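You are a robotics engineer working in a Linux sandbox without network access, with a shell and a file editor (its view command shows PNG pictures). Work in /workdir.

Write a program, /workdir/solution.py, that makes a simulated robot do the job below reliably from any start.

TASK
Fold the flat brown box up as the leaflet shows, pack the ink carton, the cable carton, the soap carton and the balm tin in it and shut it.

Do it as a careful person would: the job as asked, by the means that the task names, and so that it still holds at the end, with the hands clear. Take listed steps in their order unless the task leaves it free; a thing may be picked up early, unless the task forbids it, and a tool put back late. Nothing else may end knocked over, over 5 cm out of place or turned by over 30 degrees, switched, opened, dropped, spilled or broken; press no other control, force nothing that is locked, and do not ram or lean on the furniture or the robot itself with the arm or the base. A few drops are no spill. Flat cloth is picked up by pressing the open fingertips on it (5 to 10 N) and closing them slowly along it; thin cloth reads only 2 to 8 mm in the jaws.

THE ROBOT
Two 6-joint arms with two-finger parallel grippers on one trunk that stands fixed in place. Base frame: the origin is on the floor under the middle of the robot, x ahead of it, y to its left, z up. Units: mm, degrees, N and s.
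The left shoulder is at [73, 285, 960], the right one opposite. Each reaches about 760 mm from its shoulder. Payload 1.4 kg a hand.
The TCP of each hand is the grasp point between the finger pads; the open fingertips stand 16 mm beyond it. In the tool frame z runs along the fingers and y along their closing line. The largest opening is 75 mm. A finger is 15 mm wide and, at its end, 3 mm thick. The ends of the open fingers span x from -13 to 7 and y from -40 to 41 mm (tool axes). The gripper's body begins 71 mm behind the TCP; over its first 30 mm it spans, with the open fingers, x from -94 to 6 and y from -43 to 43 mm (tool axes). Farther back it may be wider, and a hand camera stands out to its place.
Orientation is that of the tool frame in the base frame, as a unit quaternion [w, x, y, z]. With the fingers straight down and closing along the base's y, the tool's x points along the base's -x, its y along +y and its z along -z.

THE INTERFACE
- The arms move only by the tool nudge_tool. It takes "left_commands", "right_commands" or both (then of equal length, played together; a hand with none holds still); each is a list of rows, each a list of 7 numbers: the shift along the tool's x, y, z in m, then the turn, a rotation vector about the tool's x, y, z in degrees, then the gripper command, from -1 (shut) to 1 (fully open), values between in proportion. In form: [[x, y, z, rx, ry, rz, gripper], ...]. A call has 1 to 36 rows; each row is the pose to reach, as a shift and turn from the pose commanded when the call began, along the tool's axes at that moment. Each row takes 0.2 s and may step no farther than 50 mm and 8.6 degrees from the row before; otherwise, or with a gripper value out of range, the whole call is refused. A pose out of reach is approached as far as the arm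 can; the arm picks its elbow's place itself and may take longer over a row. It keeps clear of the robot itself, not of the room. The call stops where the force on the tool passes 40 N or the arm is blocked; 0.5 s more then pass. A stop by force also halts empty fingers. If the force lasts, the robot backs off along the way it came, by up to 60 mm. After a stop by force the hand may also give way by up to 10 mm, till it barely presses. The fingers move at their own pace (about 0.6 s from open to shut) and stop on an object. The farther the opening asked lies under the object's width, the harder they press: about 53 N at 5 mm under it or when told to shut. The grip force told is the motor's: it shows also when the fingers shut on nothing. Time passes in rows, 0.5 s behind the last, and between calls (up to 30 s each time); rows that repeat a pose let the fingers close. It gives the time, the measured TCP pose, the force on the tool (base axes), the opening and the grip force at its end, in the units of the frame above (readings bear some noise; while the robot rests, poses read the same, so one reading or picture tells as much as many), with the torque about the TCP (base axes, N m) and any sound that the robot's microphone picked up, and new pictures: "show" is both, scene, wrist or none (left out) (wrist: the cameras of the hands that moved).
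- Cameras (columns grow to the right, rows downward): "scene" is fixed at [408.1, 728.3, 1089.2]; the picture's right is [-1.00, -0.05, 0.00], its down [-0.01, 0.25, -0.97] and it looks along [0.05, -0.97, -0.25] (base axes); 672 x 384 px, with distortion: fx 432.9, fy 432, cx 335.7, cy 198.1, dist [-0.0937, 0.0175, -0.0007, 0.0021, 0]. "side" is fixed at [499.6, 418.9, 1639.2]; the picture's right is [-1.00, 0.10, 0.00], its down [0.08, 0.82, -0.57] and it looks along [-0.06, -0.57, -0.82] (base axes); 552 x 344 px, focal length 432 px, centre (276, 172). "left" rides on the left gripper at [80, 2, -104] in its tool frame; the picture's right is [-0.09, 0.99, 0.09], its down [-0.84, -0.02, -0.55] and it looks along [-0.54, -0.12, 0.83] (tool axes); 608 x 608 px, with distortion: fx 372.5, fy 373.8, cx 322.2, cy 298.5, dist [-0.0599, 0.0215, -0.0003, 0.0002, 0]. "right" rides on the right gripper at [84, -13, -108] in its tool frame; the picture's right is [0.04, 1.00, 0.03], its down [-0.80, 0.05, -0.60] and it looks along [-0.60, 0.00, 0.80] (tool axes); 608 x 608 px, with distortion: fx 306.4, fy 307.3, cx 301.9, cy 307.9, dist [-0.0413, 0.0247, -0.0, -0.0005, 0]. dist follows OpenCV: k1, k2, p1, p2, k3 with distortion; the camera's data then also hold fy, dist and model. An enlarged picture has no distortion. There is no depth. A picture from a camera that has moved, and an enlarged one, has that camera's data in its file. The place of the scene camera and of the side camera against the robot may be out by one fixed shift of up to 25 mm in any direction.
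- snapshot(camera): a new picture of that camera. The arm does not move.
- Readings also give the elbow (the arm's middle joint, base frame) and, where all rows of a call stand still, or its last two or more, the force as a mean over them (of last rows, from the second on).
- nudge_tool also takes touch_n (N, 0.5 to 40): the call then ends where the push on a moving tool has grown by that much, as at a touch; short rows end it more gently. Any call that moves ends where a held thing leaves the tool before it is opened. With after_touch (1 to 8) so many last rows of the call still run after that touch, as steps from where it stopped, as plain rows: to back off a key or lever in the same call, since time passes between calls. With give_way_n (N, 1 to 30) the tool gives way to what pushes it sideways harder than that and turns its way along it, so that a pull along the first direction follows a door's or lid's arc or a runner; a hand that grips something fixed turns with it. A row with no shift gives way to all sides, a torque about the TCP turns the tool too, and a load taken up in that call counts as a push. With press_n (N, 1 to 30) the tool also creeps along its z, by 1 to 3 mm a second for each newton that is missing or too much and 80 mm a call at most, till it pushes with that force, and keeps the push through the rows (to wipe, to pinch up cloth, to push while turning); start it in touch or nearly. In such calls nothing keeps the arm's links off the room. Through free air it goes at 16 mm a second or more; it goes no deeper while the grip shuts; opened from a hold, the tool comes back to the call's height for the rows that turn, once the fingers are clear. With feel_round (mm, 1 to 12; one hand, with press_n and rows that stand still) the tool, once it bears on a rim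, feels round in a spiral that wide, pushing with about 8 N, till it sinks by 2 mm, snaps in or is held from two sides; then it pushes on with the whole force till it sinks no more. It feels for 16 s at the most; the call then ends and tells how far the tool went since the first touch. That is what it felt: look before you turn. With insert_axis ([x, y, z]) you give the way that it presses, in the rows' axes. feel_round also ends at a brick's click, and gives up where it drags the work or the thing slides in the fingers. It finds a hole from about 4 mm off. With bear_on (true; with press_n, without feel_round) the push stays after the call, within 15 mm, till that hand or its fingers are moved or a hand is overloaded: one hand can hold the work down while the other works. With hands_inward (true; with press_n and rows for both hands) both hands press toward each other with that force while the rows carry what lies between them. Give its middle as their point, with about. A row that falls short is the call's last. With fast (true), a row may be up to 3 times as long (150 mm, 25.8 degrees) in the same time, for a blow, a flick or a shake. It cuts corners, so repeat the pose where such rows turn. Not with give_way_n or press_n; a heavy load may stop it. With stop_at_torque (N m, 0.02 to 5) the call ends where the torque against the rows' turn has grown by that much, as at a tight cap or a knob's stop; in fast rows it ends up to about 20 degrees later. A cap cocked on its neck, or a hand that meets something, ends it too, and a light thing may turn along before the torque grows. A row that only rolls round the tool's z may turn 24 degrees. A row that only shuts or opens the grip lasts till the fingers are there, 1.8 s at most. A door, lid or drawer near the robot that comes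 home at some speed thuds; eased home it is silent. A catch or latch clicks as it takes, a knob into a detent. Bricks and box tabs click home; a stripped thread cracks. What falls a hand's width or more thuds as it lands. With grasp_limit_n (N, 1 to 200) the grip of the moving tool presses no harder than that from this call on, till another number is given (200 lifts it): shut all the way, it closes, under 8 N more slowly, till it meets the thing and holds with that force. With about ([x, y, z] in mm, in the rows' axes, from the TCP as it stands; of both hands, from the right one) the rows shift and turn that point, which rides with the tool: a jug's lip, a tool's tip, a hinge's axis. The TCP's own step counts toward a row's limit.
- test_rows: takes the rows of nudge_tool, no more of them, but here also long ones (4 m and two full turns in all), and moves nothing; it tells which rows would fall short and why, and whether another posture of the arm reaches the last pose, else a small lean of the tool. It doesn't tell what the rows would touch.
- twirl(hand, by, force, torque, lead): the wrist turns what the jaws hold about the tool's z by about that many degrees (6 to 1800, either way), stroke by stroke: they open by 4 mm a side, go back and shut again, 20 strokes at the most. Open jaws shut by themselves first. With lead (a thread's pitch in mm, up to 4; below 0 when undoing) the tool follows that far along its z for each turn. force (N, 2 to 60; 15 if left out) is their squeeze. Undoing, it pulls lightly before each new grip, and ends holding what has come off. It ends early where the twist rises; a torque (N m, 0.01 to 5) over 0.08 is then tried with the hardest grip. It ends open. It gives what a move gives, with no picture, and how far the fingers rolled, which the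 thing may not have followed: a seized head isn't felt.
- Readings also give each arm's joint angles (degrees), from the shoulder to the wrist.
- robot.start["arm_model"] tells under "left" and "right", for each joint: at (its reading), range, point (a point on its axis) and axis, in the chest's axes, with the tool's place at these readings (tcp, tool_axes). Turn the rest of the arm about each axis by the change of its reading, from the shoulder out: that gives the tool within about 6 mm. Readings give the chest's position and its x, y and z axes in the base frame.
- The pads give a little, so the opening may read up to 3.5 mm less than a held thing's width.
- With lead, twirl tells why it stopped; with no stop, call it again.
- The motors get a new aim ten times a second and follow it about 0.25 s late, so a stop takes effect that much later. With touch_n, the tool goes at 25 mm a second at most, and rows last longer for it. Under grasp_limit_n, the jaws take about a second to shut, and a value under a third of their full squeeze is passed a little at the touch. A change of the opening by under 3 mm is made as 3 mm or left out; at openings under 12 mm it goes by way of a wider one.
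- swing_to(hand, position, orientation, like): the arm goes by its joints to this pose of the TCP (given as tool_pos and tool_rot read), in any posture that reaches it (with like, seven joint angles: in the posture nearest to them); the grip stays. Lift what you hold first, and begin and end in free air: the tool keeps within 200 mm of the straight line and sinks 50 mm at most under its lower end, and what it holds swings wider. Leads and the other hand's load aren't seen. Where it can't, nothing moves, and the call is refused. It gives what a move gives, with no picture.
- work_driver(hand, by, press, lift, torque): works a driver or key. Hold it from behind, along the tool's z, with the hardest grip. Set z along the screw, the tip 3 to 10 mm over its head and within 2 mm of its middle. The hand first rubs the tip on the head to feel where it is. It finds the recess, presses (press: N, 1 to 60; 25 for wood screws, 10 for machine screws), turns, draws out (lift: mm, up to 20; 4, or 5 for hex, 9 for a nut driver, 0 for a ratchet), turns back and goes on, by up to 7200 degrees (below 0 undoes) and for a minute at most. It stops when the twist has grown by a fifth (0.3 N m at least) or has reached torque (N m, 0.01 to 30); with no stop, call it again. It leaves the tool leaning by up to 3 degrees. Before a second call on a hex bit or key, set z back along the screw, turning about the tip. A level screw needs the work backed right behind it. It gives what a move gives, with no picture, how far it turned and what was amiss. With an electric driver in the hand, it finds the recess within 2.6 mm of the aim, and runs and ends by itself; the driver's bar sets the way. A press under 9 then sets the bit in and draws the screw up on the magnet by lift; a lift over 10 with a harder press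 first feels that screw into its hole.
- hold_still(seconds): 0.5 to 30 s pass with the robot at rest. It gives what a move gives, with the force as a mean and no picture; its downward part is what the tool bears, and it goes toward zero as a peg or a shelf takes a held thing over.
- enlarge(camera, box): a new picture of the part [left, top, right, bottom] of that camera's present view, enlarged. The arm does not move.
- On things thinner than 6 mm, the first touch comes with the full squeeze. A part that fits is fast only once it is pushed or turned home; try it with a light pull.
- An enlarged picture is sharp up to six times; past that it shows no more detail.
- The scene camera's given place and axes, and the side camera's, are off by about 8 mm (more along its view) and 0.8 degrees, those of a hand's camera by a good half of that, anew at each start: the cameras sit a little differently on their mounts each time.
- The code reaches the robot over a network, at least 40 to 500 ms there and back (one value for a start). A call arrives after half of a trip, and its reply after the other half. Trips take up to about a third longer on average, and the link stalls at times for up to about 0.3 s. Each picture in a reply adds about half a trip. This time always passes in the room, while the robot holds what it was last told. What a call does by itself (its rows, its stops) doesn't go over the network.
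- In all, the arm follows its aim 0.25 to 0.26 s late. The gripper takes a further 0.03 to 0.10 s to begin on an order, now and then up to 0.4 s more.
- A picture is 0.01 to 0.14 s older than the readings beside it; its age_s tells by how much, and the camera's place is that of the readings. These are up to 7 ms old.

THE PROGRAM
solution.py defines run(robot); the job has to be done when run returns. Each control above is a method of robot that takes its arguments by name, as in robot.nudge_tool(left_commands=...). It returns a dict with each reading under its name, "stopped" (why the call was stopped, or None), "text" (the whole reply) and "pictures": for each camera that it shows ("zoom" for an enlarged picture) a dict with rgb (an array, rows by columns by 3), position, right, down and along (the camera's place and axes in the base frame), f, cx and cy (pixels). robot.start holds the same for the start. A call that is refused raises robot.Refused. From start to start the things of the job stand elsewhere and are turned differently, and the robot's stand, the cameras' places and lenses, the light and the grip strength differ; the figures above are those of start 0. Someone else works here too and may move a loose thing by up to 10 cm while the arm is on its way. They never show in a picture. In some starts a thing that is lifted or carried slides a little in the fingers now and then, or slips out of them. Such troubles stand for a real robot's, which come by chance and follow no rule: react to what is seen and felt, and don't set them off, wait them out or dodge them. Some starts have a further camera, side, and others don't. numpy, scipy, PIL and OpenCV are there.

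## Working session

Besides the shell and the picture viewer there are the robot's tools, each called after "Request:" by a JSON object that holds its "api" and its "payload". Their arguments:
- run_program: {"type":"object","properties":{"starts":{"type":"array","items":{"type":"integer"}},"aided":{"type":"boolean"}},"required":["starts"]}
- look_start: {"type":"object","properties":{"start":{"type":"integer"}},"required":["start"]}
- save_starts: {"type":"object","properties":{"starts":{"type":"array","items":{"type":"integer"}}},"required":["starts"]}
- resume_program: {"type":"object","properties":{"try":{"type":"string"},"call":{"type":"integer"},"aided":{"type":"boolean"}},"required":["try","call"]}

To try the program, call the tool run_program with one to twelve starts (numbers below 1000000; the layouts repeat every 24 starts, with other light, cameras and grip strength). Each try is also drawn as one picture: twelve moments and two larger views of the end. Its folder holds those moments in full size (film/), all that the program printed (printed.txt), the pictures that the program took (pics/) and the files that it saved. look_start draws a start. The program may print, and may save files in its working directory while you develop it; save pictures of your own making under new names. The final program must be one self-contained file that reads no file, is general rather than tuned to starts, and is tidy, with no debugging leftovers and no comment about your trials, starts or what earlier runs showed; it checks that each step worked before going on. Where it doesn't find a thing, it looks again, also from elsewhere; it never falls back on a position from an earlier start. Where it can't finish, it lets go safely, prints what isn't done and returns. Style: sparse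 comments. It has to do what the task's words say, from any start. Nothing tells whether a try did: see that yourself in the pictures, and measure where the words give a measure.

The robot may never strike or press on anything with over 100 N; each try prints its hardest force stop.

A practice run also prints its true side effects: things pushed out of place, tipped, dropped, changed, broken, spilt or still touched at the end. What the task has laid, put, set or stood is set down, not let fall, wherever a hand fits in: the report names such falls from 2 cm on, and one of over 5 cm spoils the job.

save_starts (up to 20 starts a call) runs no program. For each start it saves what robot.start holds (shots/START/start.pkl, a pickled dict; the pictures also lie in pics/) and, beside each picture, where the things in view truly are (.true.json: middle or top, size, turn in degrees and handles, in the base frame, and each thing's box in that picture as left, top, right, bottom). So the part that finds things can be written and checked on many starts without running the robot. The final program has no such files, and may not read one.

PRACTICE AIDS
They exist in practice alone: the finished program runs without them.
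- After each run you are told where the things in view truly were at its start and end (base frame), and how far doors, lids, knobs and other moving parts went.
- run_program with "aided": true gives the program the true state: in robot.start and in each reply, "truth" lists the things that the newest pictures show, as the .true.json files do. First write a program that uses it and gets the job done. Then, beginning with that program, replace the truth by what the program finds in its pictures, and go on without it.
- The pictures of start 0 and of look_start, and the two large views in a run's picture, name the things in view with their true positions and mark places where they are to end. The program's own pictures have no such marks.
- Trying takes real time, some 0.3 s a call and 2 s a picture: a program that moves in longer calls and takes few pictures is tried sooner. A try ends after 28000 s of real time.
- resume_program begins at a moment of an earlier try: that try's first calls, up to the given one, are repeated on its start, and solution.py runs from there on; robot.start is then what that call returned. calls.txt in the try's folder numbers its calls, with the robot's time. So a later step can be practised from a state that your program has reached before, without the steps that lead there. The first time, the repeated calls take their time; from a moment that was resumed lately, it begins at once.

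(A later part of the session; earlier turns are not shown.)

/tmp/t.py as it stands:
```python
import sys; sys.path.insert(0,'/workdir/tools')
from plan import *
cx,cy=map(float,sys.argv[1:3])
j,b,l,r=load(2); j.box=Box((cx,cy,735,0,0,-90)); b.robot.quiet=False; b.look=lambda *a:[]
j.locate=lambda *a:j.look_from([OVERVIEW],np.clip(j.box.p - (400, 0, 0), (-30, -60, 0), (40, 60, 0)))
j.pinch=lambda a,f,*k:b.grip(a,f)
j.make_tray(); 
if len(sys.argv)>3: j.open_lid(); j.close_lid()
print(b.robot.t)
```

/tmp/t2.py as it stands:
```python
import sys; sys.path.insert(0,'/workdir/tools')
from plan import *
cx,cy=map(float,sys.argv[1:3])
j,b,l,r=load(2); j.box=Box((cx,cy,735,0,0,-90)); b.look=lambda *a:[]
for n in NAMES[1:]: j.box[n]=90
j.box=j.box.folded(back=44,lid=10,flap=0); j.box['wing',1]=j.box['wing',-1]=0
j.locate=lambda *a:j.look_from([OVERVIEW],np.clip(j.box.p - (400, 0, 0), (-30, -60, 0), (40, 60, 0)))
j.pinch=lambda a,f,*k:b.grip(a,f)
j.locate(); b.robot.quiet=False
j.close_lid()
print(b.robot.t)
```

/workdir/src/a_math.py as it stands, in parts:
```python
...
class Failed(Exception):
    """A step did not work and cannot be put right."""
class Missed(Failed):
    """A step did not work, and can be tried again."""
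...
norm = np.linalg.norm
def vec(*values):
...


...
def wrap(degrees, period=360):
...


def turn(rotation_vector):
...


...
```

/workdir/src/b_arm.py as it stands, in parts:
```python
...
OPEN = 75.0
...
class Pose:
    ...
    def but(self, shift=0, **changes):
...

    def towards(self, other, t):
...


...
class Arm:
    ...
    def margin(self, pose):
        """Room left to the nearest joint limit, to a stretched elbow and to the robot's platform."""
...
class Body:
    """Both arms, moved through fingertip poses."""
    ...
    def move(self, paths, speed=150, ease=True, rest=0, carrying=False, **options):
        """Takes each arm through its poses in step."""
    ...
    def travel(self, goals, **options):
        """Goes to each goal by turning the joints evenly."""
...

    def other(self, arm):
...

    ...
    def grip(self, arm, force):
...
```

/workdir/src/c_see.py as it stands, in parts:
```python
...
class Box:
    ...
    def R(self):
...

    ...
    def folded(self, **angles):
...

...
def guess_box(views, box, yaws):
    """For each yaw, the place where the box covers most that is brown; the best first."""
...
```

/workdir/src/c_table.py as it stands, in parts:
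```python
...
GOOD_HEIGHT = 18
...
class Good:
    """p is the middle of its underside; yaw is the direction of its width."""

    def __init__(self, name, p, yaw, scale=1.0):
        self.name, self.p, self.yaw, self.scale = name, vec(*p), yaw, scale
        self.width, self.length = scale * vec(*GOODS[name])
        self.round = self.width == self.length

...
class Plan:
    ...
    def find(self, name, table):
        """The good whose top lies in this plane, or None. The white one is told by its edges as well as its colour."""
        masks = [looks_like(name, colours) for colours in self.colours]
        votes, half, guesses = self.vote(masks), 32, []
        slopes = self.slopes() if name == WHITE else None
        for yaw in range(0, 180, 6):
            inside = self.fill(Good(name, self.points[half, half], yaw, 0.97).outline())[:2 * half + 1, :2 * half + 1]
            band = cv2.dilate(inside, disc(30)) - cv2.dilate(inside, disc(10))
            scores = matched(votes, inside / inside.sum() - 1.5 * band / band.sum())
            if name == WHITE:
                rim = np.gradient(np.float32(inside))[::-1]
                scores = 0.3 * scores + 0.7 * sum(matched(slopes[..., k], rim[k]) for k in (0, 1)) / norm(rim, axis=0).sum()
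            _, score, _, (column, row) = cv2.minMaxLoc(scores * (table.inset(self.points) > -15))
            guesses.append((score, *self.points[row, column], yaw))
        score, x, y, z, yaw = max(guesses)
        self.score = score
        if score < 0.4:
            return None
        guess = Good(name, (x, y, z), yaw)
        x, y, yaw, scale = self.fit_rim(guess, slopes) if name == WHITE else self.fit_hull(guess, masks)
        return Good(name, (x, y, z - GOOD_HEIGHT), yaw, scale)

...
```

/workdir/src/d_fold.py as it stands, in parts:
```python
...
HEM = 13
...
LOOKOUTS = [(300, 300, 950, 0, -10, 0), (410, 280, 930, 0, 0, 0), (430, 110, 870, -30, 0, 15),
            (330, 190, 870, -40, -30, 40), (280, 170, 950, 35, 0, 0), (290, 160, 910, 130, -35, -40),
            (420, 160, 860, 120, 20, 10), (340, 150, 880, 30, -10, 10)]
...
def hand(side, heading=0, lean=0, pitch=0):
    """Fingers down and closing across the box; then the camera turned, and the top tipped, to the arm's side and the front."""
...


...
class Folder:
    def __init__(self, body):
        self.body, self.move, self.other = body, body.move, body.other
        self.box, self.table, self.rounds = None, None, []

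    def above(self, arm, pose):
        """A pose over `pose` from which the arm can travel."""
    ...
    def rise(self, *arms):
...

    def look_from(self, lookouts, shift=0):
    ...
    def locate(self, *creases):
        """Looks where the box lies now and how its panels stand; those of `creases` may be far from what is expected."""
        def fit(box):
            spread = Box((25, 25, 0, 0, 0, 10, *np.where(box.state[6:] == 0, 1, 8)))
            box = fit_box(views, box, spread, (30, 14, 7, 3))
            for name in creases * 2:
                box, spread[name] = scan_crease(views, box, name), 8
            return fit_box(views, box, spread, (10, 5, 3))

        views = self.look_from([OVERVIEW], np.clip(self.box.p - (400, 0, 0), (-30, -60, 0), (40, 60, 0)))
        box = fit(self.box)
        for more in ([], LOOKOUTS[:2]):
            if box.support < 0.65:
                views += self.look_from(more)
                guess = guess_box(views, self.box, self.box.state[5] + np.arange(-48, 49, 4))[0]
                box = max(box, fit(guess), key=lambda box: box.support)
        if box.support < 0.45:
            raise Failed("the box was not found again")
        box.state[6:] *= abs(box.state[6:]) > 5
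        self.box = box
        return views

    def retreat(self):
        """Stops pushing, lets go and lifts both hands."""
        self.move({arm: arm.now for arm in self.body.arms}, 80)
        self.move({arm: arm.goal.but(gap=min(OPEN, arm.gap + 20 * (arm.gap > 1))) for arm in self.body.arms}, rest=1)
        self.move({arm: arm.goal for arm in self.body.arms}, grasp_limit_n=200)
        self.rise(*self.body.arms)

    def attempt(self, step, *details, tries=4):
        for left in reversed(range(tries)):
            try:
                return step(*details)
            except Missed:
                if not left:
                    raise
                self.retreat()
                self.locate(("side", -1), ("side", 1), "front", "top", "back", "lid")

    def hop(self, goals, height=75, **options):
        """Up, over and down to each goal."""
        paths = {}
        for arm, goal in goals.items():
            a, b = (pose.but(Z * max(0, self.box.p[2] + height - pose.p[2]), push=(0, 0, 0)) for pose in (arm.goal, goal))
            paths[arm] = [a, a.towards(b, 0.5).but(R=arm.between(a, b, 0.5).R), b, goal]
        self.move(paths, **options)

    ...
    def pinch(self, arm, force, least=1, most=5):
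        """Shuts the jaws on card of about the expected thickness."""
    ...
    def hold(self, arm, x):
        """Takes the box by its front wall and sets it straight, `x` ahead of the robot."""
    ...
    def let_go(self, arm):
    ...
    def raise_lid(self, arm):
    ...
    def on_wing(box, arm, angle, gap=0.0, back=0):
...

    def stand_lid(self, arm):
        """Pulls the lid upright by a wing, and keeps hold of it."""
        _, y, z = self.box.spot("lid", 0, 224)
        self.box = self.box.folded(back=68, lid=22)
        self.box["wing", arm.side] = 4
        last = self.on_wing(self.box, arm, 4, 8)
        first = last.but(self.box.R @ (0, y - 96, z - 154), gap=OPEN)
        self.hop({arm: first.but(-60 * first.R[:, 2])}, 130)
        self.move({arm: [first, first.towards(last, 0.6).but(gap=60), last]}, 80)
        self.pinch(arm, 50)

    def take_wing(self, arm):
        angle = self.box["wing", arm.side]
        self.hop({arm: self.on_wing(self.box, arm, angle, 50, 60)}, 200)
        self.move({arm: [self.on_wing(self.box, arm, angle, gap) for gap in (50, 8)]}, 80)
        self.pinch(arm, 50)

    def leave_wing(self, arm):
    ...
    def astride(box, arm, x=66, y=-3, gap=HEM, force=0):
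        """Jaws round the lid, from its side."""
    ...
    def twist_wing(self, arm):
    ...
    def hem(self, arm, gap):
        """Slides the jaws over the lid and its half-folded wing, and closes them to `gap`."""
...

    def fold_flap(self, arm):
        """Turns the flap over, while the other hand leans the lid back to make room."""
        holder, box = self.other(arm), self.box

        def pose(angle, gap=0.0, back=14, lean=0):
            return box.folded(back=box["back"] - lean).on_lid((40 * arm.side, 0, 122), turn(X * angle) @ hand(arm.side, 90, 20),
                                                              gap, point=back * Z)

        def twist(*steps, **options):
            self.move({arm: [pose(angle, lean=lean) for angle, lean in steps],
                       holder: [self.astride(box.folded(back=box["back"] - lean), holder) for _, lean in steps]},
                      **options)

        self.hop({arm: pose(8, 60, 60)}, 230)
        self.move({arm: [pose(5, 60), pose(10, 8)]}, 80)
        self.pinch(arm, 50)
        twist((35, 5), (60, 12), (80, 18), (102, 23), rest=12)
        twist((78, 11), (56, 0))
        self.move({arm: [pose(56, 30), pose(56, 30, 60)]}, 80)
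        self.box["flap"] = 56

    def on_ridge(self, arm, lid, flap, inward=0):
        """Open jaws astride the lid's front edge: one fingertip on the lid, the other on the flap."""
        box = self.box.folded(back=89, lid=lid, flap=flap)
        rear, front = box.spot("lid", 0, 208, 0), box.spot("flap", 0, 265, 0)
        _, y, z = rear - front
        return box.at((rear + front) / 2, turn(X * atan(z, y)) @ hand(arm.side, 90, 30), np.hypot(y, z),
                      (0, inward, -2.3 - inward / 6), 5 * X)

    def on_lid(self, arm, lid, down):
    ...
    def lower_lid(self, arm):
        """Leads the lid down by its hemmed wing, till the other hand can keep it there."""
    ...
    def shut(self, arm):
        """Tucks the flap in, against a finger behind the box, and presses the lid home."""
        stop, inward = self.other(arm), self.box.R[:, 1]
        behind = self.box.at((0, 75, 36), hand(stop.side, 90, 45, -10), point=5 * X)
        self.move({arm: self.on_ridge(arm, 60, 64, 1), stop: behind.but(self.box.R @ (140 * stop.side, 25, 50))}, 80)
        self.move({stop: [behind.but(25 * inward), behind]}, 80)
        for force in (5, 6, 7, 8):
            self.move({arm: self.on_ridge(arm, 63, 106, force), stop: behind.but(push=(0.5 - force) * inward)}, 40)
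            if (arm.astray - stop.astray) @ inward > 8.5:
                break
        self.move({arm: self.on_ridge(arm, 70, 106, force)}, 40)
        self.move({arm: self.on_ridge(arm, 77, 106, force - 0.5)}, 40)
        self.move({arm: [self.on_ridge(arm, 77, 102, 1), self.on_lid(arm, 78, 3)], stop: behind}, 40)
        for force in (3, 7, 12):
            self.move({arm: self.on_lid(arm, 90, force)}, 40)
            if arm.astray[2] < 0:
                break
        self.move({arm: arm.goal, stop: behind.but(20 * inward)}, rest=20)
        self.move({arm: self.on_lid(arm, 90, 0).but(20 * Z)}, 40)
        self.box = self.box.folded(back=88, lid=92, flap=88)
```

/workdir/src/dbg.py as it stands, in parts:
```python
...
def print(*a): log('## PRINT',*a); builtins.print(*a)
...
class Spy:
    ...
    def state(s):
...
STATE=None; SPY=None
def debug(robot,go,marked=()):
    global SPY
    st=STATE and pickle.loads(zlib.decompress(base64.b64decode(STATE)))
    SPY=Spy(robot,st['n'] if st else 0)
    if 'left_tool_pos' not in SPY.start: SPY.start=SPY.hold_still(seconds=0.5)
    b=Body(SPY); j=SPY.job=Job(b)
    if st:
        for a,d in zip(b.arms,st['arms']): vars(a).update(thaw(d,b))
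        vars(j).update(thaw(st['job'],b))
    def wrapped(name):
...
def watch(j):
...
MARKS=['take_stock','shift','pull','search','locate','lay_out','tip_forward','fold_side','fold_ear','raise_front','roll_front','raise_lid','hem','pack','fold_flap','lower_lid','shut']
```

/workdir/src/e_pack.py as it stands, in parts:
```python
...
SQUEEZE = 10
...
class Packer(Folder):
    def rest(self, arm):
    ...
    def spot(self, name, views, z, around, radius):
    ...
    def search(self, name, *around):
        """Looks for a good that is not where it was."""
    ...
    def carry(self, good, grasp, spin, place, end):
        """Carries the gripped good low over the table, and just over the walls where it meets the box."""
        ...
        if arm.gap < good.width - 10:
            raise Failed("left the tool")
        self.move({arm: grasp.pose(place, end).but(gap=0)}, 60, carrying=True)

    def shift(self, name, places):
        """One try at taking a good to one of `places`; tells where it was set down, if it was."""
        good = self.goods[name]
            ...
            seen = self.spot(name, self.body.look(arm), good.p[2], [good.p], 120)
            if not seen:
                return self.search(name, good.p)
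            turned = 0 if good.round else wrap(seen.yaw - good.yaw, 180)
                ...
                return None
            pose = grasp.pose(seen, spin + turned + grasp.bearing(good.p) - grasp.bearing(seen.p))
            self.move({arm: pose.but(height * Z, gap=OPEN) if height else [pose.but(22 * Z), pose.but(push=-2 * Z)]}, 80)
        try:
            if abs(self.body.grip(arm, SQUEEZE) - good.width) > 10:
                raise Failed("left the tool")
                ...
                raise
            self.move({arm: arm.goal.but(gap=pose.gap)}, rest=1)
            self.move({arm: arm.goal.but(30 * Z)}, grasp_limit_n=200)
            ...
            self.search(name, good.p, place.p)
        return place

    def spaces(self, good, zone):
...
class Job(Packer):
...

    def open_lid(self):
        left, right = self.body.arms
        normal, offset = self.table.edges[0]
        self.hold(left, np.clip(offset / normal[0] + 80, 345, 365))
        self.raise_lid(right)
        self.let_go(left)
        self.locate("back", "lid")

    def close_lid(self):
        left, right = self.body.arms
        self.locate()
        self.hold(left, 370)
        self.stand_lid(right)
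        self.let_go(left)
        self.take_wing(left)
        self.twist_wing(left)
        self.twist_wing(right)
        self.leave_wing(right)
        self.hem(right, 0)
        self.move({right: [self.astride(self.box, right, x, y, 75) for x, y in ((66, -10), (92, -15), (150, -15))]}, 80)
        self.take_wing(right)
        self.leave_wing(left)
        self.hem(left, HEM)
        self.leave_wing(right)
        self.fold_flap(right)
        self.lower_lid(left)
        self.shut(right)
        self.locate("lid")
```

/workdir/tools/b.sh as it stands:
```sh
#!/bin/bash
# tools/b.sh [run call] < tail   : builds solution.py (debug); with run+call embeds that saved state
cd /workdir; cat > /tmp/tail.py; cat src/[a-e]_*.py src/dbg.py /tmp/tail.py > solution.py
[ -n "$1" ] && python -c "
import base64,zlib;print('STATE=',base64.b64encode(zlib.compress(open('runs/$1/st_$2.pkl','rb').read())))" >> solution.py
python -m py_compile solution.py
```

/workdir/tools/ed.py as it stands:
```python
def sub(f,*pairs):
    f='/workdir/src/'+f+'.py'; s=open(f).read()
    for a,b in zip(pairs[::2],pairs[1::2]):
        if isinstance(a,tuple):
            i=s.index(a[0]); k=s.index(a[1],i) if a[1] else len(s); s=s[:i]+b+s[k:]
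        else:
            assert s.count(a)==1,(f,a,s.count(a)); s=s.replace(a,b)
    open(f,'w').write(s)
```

View /tmp/m.png

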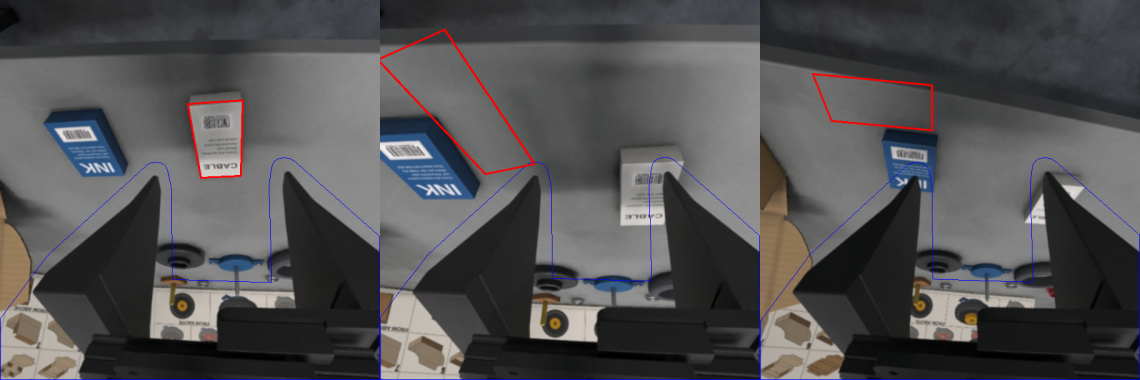

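```bash
cd /workdir && python - <<'E'
import sys; sys.path.insert(0,'tools')
from ed import sub
sub('c_table','        self.score = score\n','',
'        return Good(name, (x, y, z - GOOD_HEIGHT), yaw, scale)','        return Good(name, (x, y, z - GOOD_HEIGHT), yaw, scale, score > 0.62)',
'def __init__(self, name, p, yaw, scale=1.0):\n        self.name, self.p, self.yaw, self.scale = name, vec(*p), yaw, scale',
'def __init__(self, name, p, yaw, scale=1.0, clear=True):\n        self.name, self.p, self.yaw, self.scale, self.clear = name, vec(*p), yaw, scale, clear')
sub('d_fold',
'for force in (5, 6, 7, 8):','for force in (5.5, 6.5, 7.5, 8.5):','@ inward > 8.5','@ inward > 11',
'self.on_ridge(arm, 77, 106, force - 0.5)','self.on_ridge(arm, 75, 106, force - 0.5)',
'self.on_ridge(arm, 70, 106, force)}, 40)','self.on_ridge(arm, 69, 106, force)}, 40, ease=False)',
'self.on_ridge(arm, 77, 102, 1)','self.on_ridge(arm, 76, 102, 1)',
# locate
'''        box = fit(self.box)
        for more in ([], LOOKOUTS[:2]):
            if box.support < 0.65:
                views += self.look_from(more)
                guess = guess_box(views, self.box, self.box.state[5] + np.arange(-48, 49, 4))[0]
                box = max(box, fit(guess), key=lambda box: box.support)
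''','''        shapes = [self.box] + [self.box.folded(back=42, lid=min(37, self.box["lid"]))] * int(self.box["back"] > 60)
        box = max(map(fit, shapes), key=lambda box: box.support)
        for more in ([], LOOKOUTS[:2]):
            if box.support < 0.65:
                views += self.look_from(more)
                guesses = [guess_box(views, shape, shape.state[5] + np.arange(-48, 49, 4))[0] for shape in shapes]
                box = max(box, *map(fit, guesses), key=lambda box: box.support)
''',
('    def retreat(','    def hop('),
'''    def retreat(self):
        """Stops pushing, lets go, draws the fingers back and lifts both hands."""
        arms = self.body.arms
        self.move({arm: arm.now for arm in arms}, 80)
        self.move({arm: arm.goal.but(gap=min(OPEN, arm.gap + 20 * (arm.gap > 1))) for arm in arms}, rest=1)
        clear = {arm: arm.goal.but(-45 * arm.goal.R[:, 2]) for arm in arms}
        self.move({arm: clear[arm] if arm.margin(clear[arm]) > 2 else arm.goal for arm in arms}, 80, grasp_limit_n=200)
        self.rise(*arms)

    def attempt(self, step, *details, tries=4):
        for left in reversed(range(tries)):
            try:
                return step(*details)
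            except Missed:
                if not left:
                    raise
                self.retreat()
                self.locate(*self.loose)

''',
'        self.box, self.table, self.rounds = None, None, []\n','        self.box, self.table, self.rounds = None, None, []\n        self.loose = [("side", -1), ("side", 1), "front", "top"]\n',
('    def stand_lid(','    def take_wing('),
'''    def stand_lid(self, arm):
        """Pulls the lid upright by a wing, and keeps hold of it."""
        wing, upright = ("wing", arm.side), self.box.folded(back=68, lid=22)
        if self.box[wing] > 40:
            self.take_wing(arm)
            self.move({arm: self.on_wing(upright, arm, upright[wing])}, 60)
        else:
            _, y, z = self.box.spot("lid", 0, 224)
            upright[wing] = 4
            last = self.on_wing(upright, arm, 4, 8)
            first = last.but(upright.R @ (0, y - 96, z - 154), gap=OPEN)
            self.hop({arm: first.but(-60 * first.R[:, 2])}, 130)
            self.move({arm: [first, first.towards(last, 0.6).but(gap=60), last]}, 80)
            self.pinch(arm, 50)
        self.box = upright

''',
('    def fold_flap(','    def on_ridge('),
'''    def fold_flap(self, arm):
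        """Turns the flap over till it rests half folded, while the other hand leans the lid back to make room."""
        holder, box = self.other(arm), self.box

        def leaning(angle):
            return box.folded(back=box["back"] - max(0, angle - 56) / 2)

        def pose(angle, gap=0.0, back=14):
            return leaning(angle).on_lid((40 * arm.side, 0, 122), turn(X * angle) @ hand(arm.side, 90, 20), gap, point=back * Z)

        def twist(first, last, **options):
            angles = np.linspace(first, last, 6)
            self.move({arm: map(pose, angles), holder: [self.astride(leaning(angle), holder) for angle in angles]}, **options)

        angle = max(8, box["flap"])
        self.move({holder: self.astride(leaning(angle), holder)}, 80)
        self.hop({arm: pose(angle, 60, 60)}, 230)
        self.move({arm: [pose(angle, 60), pose(angle, 8)]}, 80)
        self.pinch(arm, 50)
        twist(angle, 102, rest=12)
        twist(102, 56)
        self.move({arm: [pose(56, 30), pose(56, 30, 60)]}, 80)
        self.box["flap"] = 56

''',
'''        self.box = self.box.folded(back=88, lid=92, flap=88)
''','''        self.box = self.box.folded(back=88, lid=92, flap=80)
''')
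sub('e_pack',
('            if not seen:\n                return self.search(name, good.p)','            pose = grasp.pose(seen'),
'''            turned = wrap(seen.yaw - good.yaw, 180) if seen and not good.round else 0
            if not seen or norm(seen.p - good.p) > 15 or abs(turned) > 12:
                return None if seen and seen.clear else self.search(name, good.p)
''',
'            raise Failed("left the tool")\n        self.move({arm: grasp.pose(place, end)','            raise Missed(f"the {good.name} slipped")\n        self.move({arm: grasp.pose(place, end)',
('            if abs(self.body.grip(arm, SQUEEZE)','            self.move({arm: arm.goal.but(gap=pose.gap)}'),
'''            self.pinch(arm, SQUEEZE, good.width - 10, good.width + 10)
            self.carry(seen, grasp, spin, place, end)
        except Missed:
            if abs(arm.gap - good.width) < 10:
                self.hop({arm: pose.but(gap=0)}, 66)
''',
"        return place\n","",
'; tells where it was set down, if it was."""','."""',
('    def open_lid(',None),
'''    def open_lid(self):
        left, right = self.body.arms
        normal, offset = self.table.edges[0]
        self.loose = ["back", "lid"]
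        if self.box["back"] < 28:
            self.hold(left, np.clip(offset / normal[0] + 80, 345, 365))
            self.raise_lid(right)
            self.let_go(left)
            self.locate(*self.loose)
        if self.box["back"] < 28:
            raise Missed("the back wall does not stay up")

    def fold_wings(self):
        """Leaves both wings square to the lid, and the lid upright in the left hand."""
        left, right = self.body.arms
        self.hold(left, 370)
        self.stand_lid(right)
        self.let_go(left)
        if self.box["wing", 1] < 85:
            self.take_wing(left)
            for arm in (left, right):
                if self.box["wing", arm.side] < 50:
                    self.twist_wing(arm)
            self.leave_wing(right)
            self.hem(right, 0)
            self.move({right: [self.astride(self.box, right, x, y, OPEN) for x, y in ((66, -10), (92, -15), (150, -15))]}, 80)
            self.take_wing(right)
            self.leave_wing(left)
        self.hem(left, HEM)
        self.leave_wing(right)

    def close_lid(self):
        left, right = self.body.arms
        self.locate()
        if self.box["back"] + self.box["lid"] < 140:
            self.fold_wings()
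            self.fold_flap(right)
            self.lower_lid(left)
        else:
            self.hop({right: self.on_ridge(right, 52, 58)}, 170)
        self.shut(right)
        self.locate(*self.loose)
        if self.box["back"] + self.box["lid"] < 175:
            raise Missed("the lid does not stay shut")


def run(robot):
    job = Job(Body(robot))
    steps = [("finding the things", job.take_stock), ("laying the flat box out", job.lay_out),
             ("folding the tray", job.make_tray), ("raising the back wall", lambda: job.attempt(job.open_lid)),
             ("packing", job.pack), ("shutting the lid", lambda: job.attempt(job.close_lid))]
    try:
        while steps:
            steps[0][1]()
            del steps[0]
    except (Failed, robot.Refused) as trouble:
        print(f"Stopped: {trouble}. Not done: {', '.join(name for name, _ in steps)}.")
    with contextlib.suppress(Failed, robot.Refused):
        if steps:
            job.retreat()
        job.body.travel({arm: job.rest(arm) for arm in job.body.arms})


''')
sub('dbg',"def debug(robot,go,marked=()):","final_run=run; RealJob=Job\ndef whole(j,b,l,r):\n    global Job,Body\n    watch(j); Job=lambda body:j; Body=lambda robot:b; final_run(SPY)\ndef debug(robot,go,marked=()):")
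E
cat > tools/full.txt <<'E'
def run(robot): debug(robot,whole,MARKS)
E
tools/b.sh < tools/full.txt; python /tmp/t2.py 350 0 | awk '{print $1,$2,$3,$4}' | grep -E ':(1?[0-9])[Jp]'; python /tmp/t.py 400 0 1 | tail -2
```

```text
35 fold_flap/twist r:18J4 l:18J5
36 fold_flap/twist r:31J4 l:19J5
38 close_lid/lower_lid r:14J4 Lf:L=2
41 close_lid/lower_lid l:13J4 Lf:L=0
42 close_lid/lower_lid r:18J4 Lf:L=2
44 close_lid/lower_lid l:11J4 Lf:L=5
59 look_from/rise l:18J3 r:37J3
183 look_from/travel l:20J3 r:38J3 gap 29 body-j5 
587.6
```

Request:
{"api": "run_program", "payload": {"starts": [0,2,3,5,8,10], "aided": true}}

```text
start 0: the program ran to its end; ended at 1120 s after 524 calls; force stops 1, the hardest at 40 N; side effects: none; picture: runs/058_start0/film.png
truly, at the start (base frame, mm): flat brown box middle [513.0, -147.0, 742.0], turned 78.0 degrees; ink carton middle [355.0, 115.0, 749.0], turned 169.0 degrees; flat brown box inside top [511.0, -147.0, 744.0], turned 78.0 degrees; cable carton middle [472.0, 96.0, 749.0], turned 160.0 degrees; soap carton middle [449.0, -369.0, 750.0], turned 72.0 degrees; balm tin middle [535.0, -343.0, 750.0], turned -176.0 degrees; flat brown box right lid wing middle [360.0, 0.0, 742.0], turned to 0.0 degrees (shut 90.0, open 0.0); flat brown box lid flap middle [259.0, -91.0, 742.0], turned to -0.0 degrees (shut 90.0, open 0.0); flat brown box lid middle [339.0, -109.0, 742.0], turned to 0.1 degrees (shut 90.0, open 0.0); flat brown box right back ear middle [450.0, -9.0, 742.0], turned to -0.0 degrees (shut 90.0, open 0.0); flat brown box back wall middle [423.0, -128.0, 742.0], turned to -0.1 degrees (shut 90.0, open 0.0); flat brown box left lid wing middle [312.0, -216.0, 742.0], turned to 0.0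 degrees (shut 90.0, open 0.0); flat brown box right side middle [539.0, -29.0, 742.0], turned to -0.0 degrees (shut 90.0, open 0.0); flat brown box left back ear middle [397.0, -246.0, 742.0], turned to -0.0 degrees (shut 90.0, open 0.0); flat brown box left side middle [486.0, -266.0, 742.0], turned to -0.0 degrees (shut 90.0, open 0.0); flat brown box right front ear middle [629.0, -49.0, 742.0], turned to -0.0 degrees (shut 90.0, open 0.0)
truly, at the end (base frame, mm): flat brown box middle [406.0, 91.0, 742.0], turned -91.0 degrees; ink carton middle [380.0, 56.0, 752.0], turned -90.0 degrees; flat brown box inside top [408.0, 91.0, 744.0], turned -91.0 degrees; cable carton middle [421.0, 130.0, 752.0], turned -88.0 degrees; soap carton middle [382.0, 53.0, 770.0], turned 92.0 degrees; balm tin middle [366.0, 111.0, 763.0], turned -149.0 degrees; flat brown box left front ear middle [342.0, 162.0, 769.0], turned to 85.0 degrees (shut 90.0, open 0.0); flat brown box left side middle [408.0, 190.0, 767.0], turned to 85.7 degrees (shut 90.0, open 0.0); flat brown box inner wall middle [314.0, 93.0, 784.0], turned to 65.3 degrees (shut 90.0, open 0.0); flat brown box wall top middle [294.0, 93.0, 767.0], turned to 55.6 degrees (shut 90.0, open 0.0); flat brown box front wall middle [317.0, 93.0, 753.0], turned to 24.9 degrees (shut 90.0, open 0.0); flat brown box left back ear middle [474.0, 160.0, 769.0], turned to 84.0 degrees (shut 90.0, open 0.0); flat brown box left lid wing middle [562.0, 199.0, 816.0], turned to 0.1 degrees (shut 90.0, open 0.0); flat brown box right front ear middle [340.0, 24.0, 769.0], turned to 85.3 degrees (shut 90.0, open 0.0); flat brown box back wall middle [493.0, 89.0, 757.0], turned to 36.5 degrees (shut 90.0, open 0.0); flat brown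 box right side middle [405.0, -7.0, 767.0], turned to 86.5 degrees (shut 90.0, open 0.0)
truly, parts that move: flat brown box right lid wing turns from 90 (shut) to 0 (open) degrees: 0 at the start, 0 to 7.8 on the way, 1.4 at the end; flat brown box lid flap turns from 90 (shut) to 0 (open) degrees: -0 at the start, -0 to -0 on the way, 0 at the end; flat brown box lid turns from 90 (shut) to 0 (open) degrees: 0.1 at the start, -0.1 to 24 on the way, 8.5 at the end; flat brown box right back ear turns from 90 (shut) to 0 (open) degrees: -0 at the start, -71.9 to 147.6 on the way, 86 at the end; flat brown box back wall turns from 90 (shut) to 0 (open) degrees: -0.1 at the start, -1 to 43.5 on the way, 36.5 at the end; flat brown box left lid wing turns from 90 (shut) to 0 (open) degrees: 0 at the start, 0 to 0.1 on the way, 0.1 at the end; flat brown box right side turns from 90 (shut) to 0 (open) degrees: -0 at the start, -0 to 159 on the way, 86.5 at the end; flat brown box left back ear turns from 90 (shut) to 0 (open) degrees: -0 at the start, -68.6 to 146.3 on the way, 84 at the end
Stopped: the jaws did not get the card. Not done: shutting the lid.

start 2: the program ran to its end; ended at 885 s after 364 calls; force stops 1, the hardest at 48 N; side effects: none; picture: runs/058_start2/film.png
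truly, at the start (base frame, mm): flat brown box middle [474.0, -48.0, 746.0], turned -90.0 degrees; ink carton middle [371.0, -267.0, 753.0], turned 23.0 degrees; flat brown box inside top [476.0, -48.0, 747.0], turned -90.0 degrees; cable carton middle [565.0, 179.0, 753.0], turned 54.0 degrees; soap carton middle [465.0, 219.0, 753.0], turned -168.0 degrees; balm tin middle [464.0, -268.0, 753.0], turned -96.0 degrees; flat brown box left front ear middle [382.0, 74.0, 746.0], turned to -0.0 degrees (shut 90.0, open 0.0); flat brown box inner wall middle [326.0, -47.0, 746.0], turned to -0.0 degrees (shut 90.0, open 0.0); flat brown box wall top middle [354.0, -47.0, 746.0], turned to -0.0 degrees (shut 90.0, open 0.0); flat brown box front wall middle [382.0, -47.0, 746.0], turned to -0.0 degrees (shut 90.0, open 0.0); flat brown box left side middle [475.0, 74.0, 746.0], turned to 0.0 degrees (shut 90.0, open 0.0); flat brown box right front ear middle [381.0, -169.0, 746.0], turned to -0.0 degrees (shut 90.0, open 0.0); flat brown box right side middle [473.0, -170.0, 746.0], turned to 0.0 degrees (shut 90.0, open 0.0); flat brown box left back ear middle [566.0, 73.0, 746.0], turned to 0.0 degrees (shut 90.0, open 0.0); flat brown box back wall middle [566.0, -49.0, 746.0], turned to -0.0 degrees (shut 90.0, open 0.0); flat brown box right back ear middle [564.0, -170.0, 746.0], turned to 0.0 degrees (shut 90.0, open 0.0)
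truly, at the end (base frame, mm): flat brown box middle [338.0, 40.0, 746.0], turned -102.0 degrees; ink carton middle [335.0, 1.0, 756.0], turned 78.0 degrees; flat brown box inside top [340.0, 40.0, 747.0], turned -102.0 degrees; cable carton middle [360.0, 78.0, 756.0], turned 77.0 degrees; soap carton middle [334.0, 7.0, 774.0], turned -103.0 degrees; balm tin middle [356.0, 78.0, 774.0], turned -112.0 degrees; flat brown box left front ear middle [289.0, 122.0, 773.0], turned to 86.0 degrees (shut 90.0, open 0.0); flat brown box left side middle [359.0, 137.0, 771.0], turned to 84.5 degrees (shut 90.0, open 0.0); flat brown box right lid wing middle [464.0, -100.0, 821.0], turned to 1.4 degrees (shut 90.0, open 0.0); flat brown box inner wall middle [249.0, 59.0, 788.0], turned to 65.4 degrees (shut 90.0, open 0.0); flat brown box right side middle [318.0, -56.0, 771.0], turned to 85.6 degrees (shut 90.0, open 0.0); flat brown box wall top middle [229.0, 63.0, 771.0], turned to 56.1 degrees (shut 90.0, open 0.0); flat brown box left back ear middle [418.0, 96.0, 773.0], turned to 84.8 degrees (shut 90.0, open 0.0); flat brown box front wall middle [251.0, 59.0, 757.0], turned to 26.5 degrees (shut 90.0, open 0.0); flat brown box left lid wing middle [511.0, 116.0, 821.0], turned to 0.0 degrees (shut 90.0, open 0.0); flat brown box right back ear middle [386.0, -42.0, 773.0], turned to 88.3 degrees (shut 90.0, open 0.0)
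truly, parts that move: flat brown box left front ear turns from 90 (shut) to 0 (open) degrees: -0 at the start, -64.5 to 148.3 on the way, 86 at the end; flat brown box inner wall turns from 90 (shut) to 0 (open) degrees: -0 at the start, -0 to 110.5 on the way, 65.4 at the end; flat brown box wall top turns from 90 (shut) to 0 (open) degrees: -0 at the start, -0 to 98.1 on the way, 56.1 at the end; flat brown box front wall turns from 90 (shut) to 0 (open) degrees: -0 at the start, -0 to 90.5 on the way, 26.5 at the end; flat brown box left side turns from 90 (shut) to 0 (open) degrees: 0 at the start, 0 to 156.8 on the way, 84.5 at the end; flat brown box right front ear turns from 90 (shut) to 0 (open) degrees: -0 at the start, -70.7 to 150.2 on the way, 87.3 at the end; flat brown box right side turns from 90 (shut) to 0 (open) degrees: 0 at the start, 0 to 158.6 on the way, 85.6 at the end; flat brown box left back ear turns from 90 (shut) to 0 (open) degrees: 0 at the start, -64.5 to 144.6 on the way, 84.8 at the end
Stopped: the jaws did not get the card. Not done: shutting the lid.

start 3: the program ran to its end; ended at 980 s after 446 calls; force stops 3, the hardest at 55 N; side effects: none; picture: runs/058_start3/film.png
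truly, at the start (base frame, mm): flat brown box middle [428.0, 166.0, 740.0], turned -70.0 degrees; ink carton middle [312.0, 352.0, 747.0], turned 75.0 degrees; flat brown box inside top [429.0, 167.0, 741.0], turned -70.0 degrees; cable carton middle [536.0, 362.0, 749.0], turned -78.0 degrees; soap carton middle [400.0, -81.0, 747.0], turned -45.0 degrees; balm tin middle [511.0, -34.0, 747.0], turned -42.0 degrees; flat brown box left front ear middle [300.0, 249.0, 740.0], turned to -0.0 degrees (shut 90.0, open 0.0); flat brown box left side middle [386.0, 281.0, 740.0], turned to -0.0 degrees (shut 90.0, open 0.0); flat brown box front wall middle [342.0, 135.0, 740.0], turned to -0.0 degrees (shut 90.0, open 0.0); flat brown box wall top middle [315.0, 125.0, 740.0], turned to 0.0 degrees (shut 90.0, open 0.0); flat brown box inner wall middle [289.0, 116.0, 740.0], turned to 0.0 degrees (shut 90.0, open 0.0); flat brown box left back ear middle [472.0, 312.0, 740.0], turned to 0.0 degrees (shut 90.0, open 0.0); flat brown box back wall middle [514.0, 197.0, 740.0], turned to -0.0 degrees (shut 90.0, open 0.0); flat brown box right front ear middle [382.0, 20.0, 740.0], turned to -0.0 degrees (shut 90.0, open 0.0); flat brown box right side middle [469.0, 52.0, 740.0], turned to 0.0 degrees (shut 90.0, open 0.0); flat brown box left lid wing middle [561.0, 332.0, 740.0], turned to -0.0 degrees (shut 90.0, open 0.0)
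truly, at the end (base frame, mm): flat brown box middle [341.0, 22.0, 740.0], turned -108.0 degrees; ink carton middle [331.0, -9.0, 750.0], turned 73.0 degrees; flat brown box inside top [343.0, 21.0, 741.0], turned -108.0 degrees; cable carton middle [356.0, 63.0, 750.0], turned -107.0 degrees; soap carton middle [332.0, -9.0, 768.0], turned 72.0 degrees; balm tin middle [355.0, 63.0, 768.0], turned -48.0 degrees; flat brown box left front ear middle [300.0, 106.0, 766.0], turned to 86.2 degrees (shut 90.0, open 0.0); flat brown box right lid wing middle [449.0, -130.0, 819.0], turned to 1.4 degrees (shut 90.0, open 0.0); flat brown box left side middle [371.0, 114.0, 765.0], turned to 88.3 degrees (shut 90.0, open 0.0); flat brown box right side middle [311.0, -71.0, 765.0], turned to 88.6 degrees (shut 90.0, open 0.0); flat brown box wall top middle [249.0, 51.0, 783.0], turned to 49.7 degrees (shut 90.0, open 0.0); flat brown box inner wall middle [273.0, 44.0, 792.0], turned to 64.2 degrees (shut 90.0, open 0.0); flat brown box front wall middle [263.0, 47.0, 760.0], turned to 52.1 degrees (shut 90.0, open 0.0); flat brown box right back ear middle [381.0, -64.0, 766.0], turned to 87.9 degrees (shut 90.0, open 0.0); flat brown box right front ear middle [259.0, -23.0, 766.0], turned to 87.0 degrees (shut 90.0, open 0.0); flat brown box left back ear middle [424.0, 68.0, 766.0], turned to 86.7 degrees (shut 90.0, open 0.0)
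truly, parts that move: flat brown box left front ear turns from 90 (shut) to 0 (open) degrees: -0 at the start, -69.8 to 149.1 on the way, 86.2 at the end; flat brown box left side turns from 90 (shut) to 0 (open) degrees: -0 at the start, -0 to 158.3 on the way, 88.3 at the end; flat brown box front wall turns from 90 (shut) to 0 (open) degrees: -0 at the start, -0 to 90.6 on the way, 52.1 at the end; flat brown box wall top turns from 90 (shut) to 0 (open) degrees: 0 at the start, 0 to 98.3 on the way, 49.7 at the end; flat brown box inner wall turns from 90 (shut) to 0 (open) degrees: 0 at the start, 0 to 110.6 on the way, 64.2 at the end; flat brown box left back ear turns from 90 (shut) to 0 (open) degrees: 0 at the start, -69.8 to 148 on the way, 86.7 at the end; flat brown box back wall turns from 90 (shut) to 0 (open) degrees: -0 at the start, -0.9 to 43.3 on the way, 39.2 at the end; flat brown box right front ear turns from 90 (shut) to 0 (open) degrees: -0 at the start, -71.3 to 150.3 on the way, 87 at the end
Stopped: the jaws did not get the card. Not done: shutting the lid.

start 5: the program ran to its end; ended at 953 s after 376 calls; force stops 0; side effects: none; picture: runs/058_start5/film.png
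truly, at the start (base frame, mm): flat brown box middle [379.0, -51.0, 746.0], turned -128.0 degrees; ink carton middle [263.0, 143.0, 753.0], turned 43.0 degrees; flat brown box inside top [381.0, -52.0, 747.0], turned -128.0 degrees; cable carton middle [367.0, 119.0, 756.0], turned 63.0 degrees; soap carton middle [306.0, -299.0, 753.0], turned -161.0 degrees; balm tin middle [418.0, -337.0, 753.0], turned -82.0 degrees; flat brown box wall top middle [284.0, 23.0, 746.0], turned to -0.0 degrees (shut 90.0, open 0.0); flat brown box inner wall middle [262.0, 40.0, 746.0], turned to -0.0 degrees (shut 90.0, open 0.0); flat brown box front wall middle [307.0, 5.0, 746.0], turned to -0.0 degrees (shut 90.0, open 0.0); flat brown box right back ear middle [378.0, -203.0, 746.0], turned to 0.0 degrees (shut 90.0, open 0.0); flat brown box right side middle [305.0, -147.0, 746.0], turned to 0.0 degrees (shut 90.0, open 0.0); flat brown box left front ear middle [380.0, 102.0, 746.0], turned to -0.0 degrees (shut 90.0, open 0.0); flat brown box right front ear middle [232.0, -91.0, 746.0], turned to -0.0 degrees (shut 90.0, open 0.0); flat brown box right lid wing middle [455.0, -249.0, 746.0], turned to 0.0 degrees (shut 90.0, open 0.0); flat brown box left side middle [454.0, 46.0, 746.0], turned to -0.0 degrees (shut 90.0, open 0.0); flat brown box back wall middle [452.0, -107.0, 746.0], turned to -0.0 degrees (shut 90.0, open 0.0)
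truly, at the end (base frame, mm): flat brown box middle [371.0, -7.0, 746.0], turned -89.0 degrees; ink carton middle [383.0, -41.0, 756.0], turned 92.0 degrees; flat brown box inside top [373.0, -7.0, 747.0], turned -89.0 degrees; cable carton middle [385.0, 36.0, 756.0], turned 91.0 degrees; soap carton middle [390.0, -46.0, 774.0], turned -88.0 degrees; balm tin middle [385.0, 30.0, 774.0], turned -74.0 degrees; flat brown box right lid wing middle [376.0, -97.0, 784.0], turned to 93.8 degrees (shut 90.0, open 0.0); flat brown box right side middle [373.0, -104.0, 771.0], turned to 88.7 degrees (shut 90.0, open 0.0); flat brown box right front ear middle [306.0, -76.0, 771.0], turned to 84.8 degrees (shut 90.0, open 0.0); flat brown box left lid wing middle [373.0, 83.0, 784.0], turned to 97.0 degrees (shut 90.0, open 0.0); flat brown box left side middle [369.0, 90.0, 771.0], turned to 88.7 degrees (shut 90.0, open 0.0); flat brown box left front ear middle [304.0, 60.0, 771.0], turned to 84.9 degrees (shut 90.0, open 0.0); flat brown box right back ear middle [436.0, -75.0, 771.0], turned to 89.4 degrees (shut 90.0, open 0.0); flat brown box inner wall middle [290.0, -8.0, 794.0], turned to 63.9 degrees (shut 90.0, open 0.0); flat brown box left back ear middle [433.0, 63.0, 771.0], turned to 89.4 degrees (shut 90.0, open 0.0); flat brown box lid flap middle [313.0, -8.0, 788.0], turned to 83.3 degrees (shut 90.0, open 0.0)
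truly, parts that move: flat brown box wall top turns from 90 (shut) to 0 (open) degrees: -0 at the start, -0 to 98.6 on the way, 54.7 at the end; flat brown box inner wall turns from 90 (shut) to 0 (open) degrees: -0 at the start, -0 to 110.7 on the way, 63.9 at the end; flat brown box front wall turns from 90 (shut) to 0 (open) degrees: -0 at the start, -0 to 90.6 on the way, 40.2 at the end; flat brown box right back ear turns from 90 (shut) to 0 (open) degrees: 0 at the start, -72.7 to 149.8 on the way, 89.4 at the end; flat brown box right side turns from 90 (shut) to 0 (open) degrees: 0 at the start, 0 to 159.2 on the way, 88.7 at the end; flat brown box left front ear turns from 90 (shut) to 0 (open) degrees: -0 at the start, -69 to 152.5 on the way, 84.9 at the end; flat brown box right front ear turns from 90 (shut) to 0 (open) degrees: -0 at the start, -72.8 to 151.8 on the way, 84.8 at the end; flat brown box right lid wing turns from 90 (shut) to 0 (open) degrees: 0 at the start, 0 to 172 on the way, 93.8 at the end

start 8: the program ran to its end; ended at 899 s after 400 calls; force stops 2, the hardest at 49 N; side effects: none; picture: runs/058_start8/film.png
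truly, at the start (base frame, mm): flat brown box middle [296.0, -70.0, 738.0], turned -101.0 degrees; ink carton middle [489.0, -312.0, 745.0], turned -154.0 degrees; flat brown box inside top [297.0, -71.0, 739.0], turned -101.0 degrees; cable carton middle [318.0, 167.0, 745.0], turned -77.0 degrees; soap carton middle [297.0, -298.0, 745.0], turned -115.0 degrees; balm tin middle [441.0, 138.0, 746.0], turned 108.0 degrees; flat brown box right back ear middle [362.0, -207.0, 738.0], turned to -0.0 degrees (shut 90.0, open 0.0); flat brown box right side middle [272.0, -190.0, 738.0], turned to -0.0 degrees (shut 90.0, open 0.0); flat brown box right lid wing middle [452.0, -214.0, 738.0], turned to 0.0 degrees (shut 90.0, open 0.0); flat brown box back wall middle [386.0, -88.0, 738.0], turned to -0.1 degrees (shut 90.0, open 0.0); flat brown box left front ear middle [228.0, 67.0, 738.0], turned to -0.0 degrees (shut 90.0, open 0.0); flat brown box left side middle [319.0, 49.0, 738.0], turned to -0.0 degrees (shut 90.0, open 0.0); flat brown box right front ear middle [182.0, -172.0, 738.0], turned to -0.0 degrees (shut 90.0, open 0.0); flat brown box lid middle [471.0, -104.0, 738.0], turned to 0.1 degrees (shut 90.0, open 0.0); flat brown box front wall middle [205.0, -53.0, 738.0], turned to -0.1 degrees (shut 90.0, open 0.0); flat brown box wall top middle [178.0, -47.0, 738.0], turned to 0.0 degrees (shut 90.0, open 0.0)
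truly, at the end (base frame, mm): flat brown box middle [390.0, 77.0, 738.0], turned -93.0 degrees; ink carton middle [369.0, 33.0, 748.0], turned -96.0 degrees; flat brown box inside top [392.0, 77.0, 739.0], turned -93.0 degrees; cable carton middle [389.0, 111.0, 748.0], turned -94.0 degrees; soap carton middle [361.0, 33.0, 765.0], turned -96.0 degrees; balm tin middle [334.0, 113.0, 763.0], turned 129.0 degrees; flat brown box left front ear middle [320.0, 156.0, 768.0], turned to 70.0 degrees (shut 90.0, open 0.0); flat brown box left side middle [395.0, 179.0, 762.0], turned to 77.2 degrees (shut 90.0, open 0.0); flat brown box inner wall middle [297.0, 82.0, 789.0], turned to 49.0 degrees (shut 90.0, open 0.0); flat brown box wall top middle [281.0, 83.0, 768.0], turned to 51.9 degrees (shut 90.0, open 0.0); flat brown box left back ear middle [458.0, 149.0, 768.0], turned to 87.3 degrees (shut 90.0, open 0.0); flat brown box front wall middle [302.0, 82.0, 751.0], turned to 32.0 degrees (shut 90.0, open 0.0); flat brown box left lid wing middle [550.0, 181.0, 810.0], turned to 0.1 degrees (shut 90.0, open 0.0); hub cover middle [579.0, 275.0, 748.0], turned 51.0 degrees; flat brown box right front ear middle [322.0, 12.0, 764.0], turned to 86.8 degrees (shut 90.0, open 0.0); flat brown box right side middle [385.0, -20.0, 763.0], turned to 88.1 degrees (shut 90.0, open 0.0)
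truly, parts that move: flat brown box right back ear turns from 90 (shut) to 0 (open) degrees: -0 at the start, -70.8 to 151.9 on the way, 87.9 at the end; flat brown box right side turns from 90 (shut) to 0 (open) degrees: -0 at the start, -0 to 158.6 on the way, 88.1 at the end; flat brown box right lid wing turns from 90 (shut) to 0 (open) degrees: 0 at the start, 0 to 8 on the way, 1.4 at the end; flat brown box back wall turns from 90 (shut) to 0 (open) degrees: -0.1 at the start, -0.9 to 43.4 on the way, 35.2 at the end; flat brown box left front ear turns from 90 (shut) to 0 (open) degrees: -0 at the start, -69.5 to 151.7 on the way, 70 at the end; flat brown box left side turns from 90 (shut) to 0 (open) degrees: -0 at the start, -0 to 158.2 on the way, 77.2 at the end; flat brown box right front ear turns from 90 (shut) to 0 (open) degrees: -0 at the start, -70.9 to 156.6 on the way, 86.8 at the end; flat brown box lid turns from 90 (shut) to 0 (open) degrees: 0.1 at the start, -0.1 to 24.4 on the way, 6.8 at the end
Stopped: the box was not found again. Not done: shutting the lid.

start 10: the program ran to its end; ended at 811 s after 306 calls; force stops 0; side effects: none; picture: runs/058_start10/film.png
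truly, at the start (base frame, mm): flat brown box middle [459.0, 74.0, 741.0], turned -117.0 degrees; ink carton middle [656.0, 254.0, 749.0], turned -121.0 degrees; flat brown box inside top [460.0, 73.0, 743.0], turned -117.0 degrees; cable carton middle [348.0, 398.0, 748.0], turned 151.0 degrees; soap carton middle [620.0, -167.0, 751.0], turned 19.0 degrees; balm tin middle [339.0, -127.0, 749.0], turned 2.0 degrees; flat brown box right front ear middle [321.0, 8.0, 741.0], turned to -0.0 degrees (shut 90.0, open 0.0); flat brown box inner wall middle [327.0, 141.0, 741.0], turned to 0.0 degrees (shut 90.0, open 0.0); flat brown box wall top middle [352.0, 129.0, 741.0], turned to 0.0 degrees (shut 90.0, open 0.0); flat brown box left front ear middle [432.0, 224.0, 741.0], turned to 0.0 degrees (shut 90.0, open 0.0); flat brown box front wall middle [377.0, 116.0, 741.0], turned to 0.0 degrees (shut 90.0, open 0.0); flat brown box right side middle [404.0, -34.0, 741.0], turned to -0.0 degrees (shut 90.0, open 0.0); flat brown box left side middle [514.0, 183.0, 741.0], turned to -0.0 degrees (shut 90.0, open 0.0); flat brown box right back ear middle [485.0, -75.0, 741.0], turned to 0.0 degrees (shut 90.0, open 0.0); flat brown box back wall middle [541.0, 33.0, 741.0], turned to 0.0 degrees (shut 90.0, open 0.0); flat brown box left back ear middle [595.0, 141.0, 741.0], turned to 0.0 degrees (shut 90.0, open 0.0)
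truly, at the end (base frame, mm): flat brown box middle [483.0, 5.0, 741.0], turned -97.0 degrees; ink carton middle [656.0, 254.0, 749.0], turned -121.0 degrees; flat brown box inside top [485.0, 5.0, 743.0], turned -97.0 degrees; cable carton middle [348.0, 398.0, 748.0], turned 151.0 degrees; soap carton middle [497.0, -196.0, 750.0], turned 92.0 degrees; balm tin middle [412.0, 323.0, 749.0], turned 67.0 degrees; flat brown box left front ear middle [427.0, 80.0, 767.0], turned to 86.3 degrees (shut 90.0, open 0.0); flat brown box right front ear middle [411.0, -55.0, 767.0], turned to 86.6 degrees (shut 90.0, open 0.0); flat brown box right side middle [472.0, -91.0, 767.0], turned to 89.0 degrees (shut 90.0, open 0.0); flat brown box left side middle [495.0, 102.0, 767.0], turned to 88.6 degrees (shut 90.0, open 0.0); flat brown box wall top middle [388.0, 16.0, 784.0], turned to 57.4 degrees (shut 90.0, open 0.0); flat brown box inner wall middle [413.0, 13.0, 793.0], turned to 58.1 degrees (shut 90.0, open 0.0); flat brown box front wall middle [402.0, 15.0, 761.0], turned to 52.3 degrees (shut 90.0, open 0.0); flat brown box right back ear middle [541.0, -71.0, 767.0], turned to 83.2 degrees (shut 90.0, open 0.0); hub cover middle [632.0, 463.0, 752.0], turned 82.0 degrees; flat brown box left back ear middle [556.0, 66.0, 767.0], turned to 87.0 degrees (shut 90.0, open 0.0)
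truly, parts that move: flat brown box right front ear turns from 90 (shut) to 0 (open) degrees: -0 at the start, -72 to 147.6 on the way, 86.6 at the end; flat brown box inner wall turns from 90 (shut) to 0 (open) degrees: 0 at the start, 0 to 103.7 on the way, 58.1 at the end; flat brown box wall top turns from 90 (shut) to 0 (open) degrees: 0 at the start, 0 to 98.2 on the way, 57.4 at the end; flat brown box left front ear turns from 90 (shut) to 0 (open) degrees: 0 at the start, -69.9 to 148.9 on the way, 86.3 at the end; flat brown box front wall turns from 90 (shut) to 0 (open) degrees: 0 at the start, 0 to 90.6 on the way, 52.3 at the end; flat brown box right side turns from 90 (shut) to 0 (open) degrees: -0 at the start, -0 to 159 on the way, 89 at the end; flat brown box left side turns from 90 (shut) to 0 (open) degrees: -0 at the start, -0 to 158.3 on the way, 88.6 at the end; flat brown box right back ear turns from 90 (shut) to 0 (open) degrees: 0 at the start, -71.9 to 147.1 on the way, 83.2 at the end
Stopped: left hand out of reach. Not done: folding the tray, raising the back wall, packing, shutting the lid.
```

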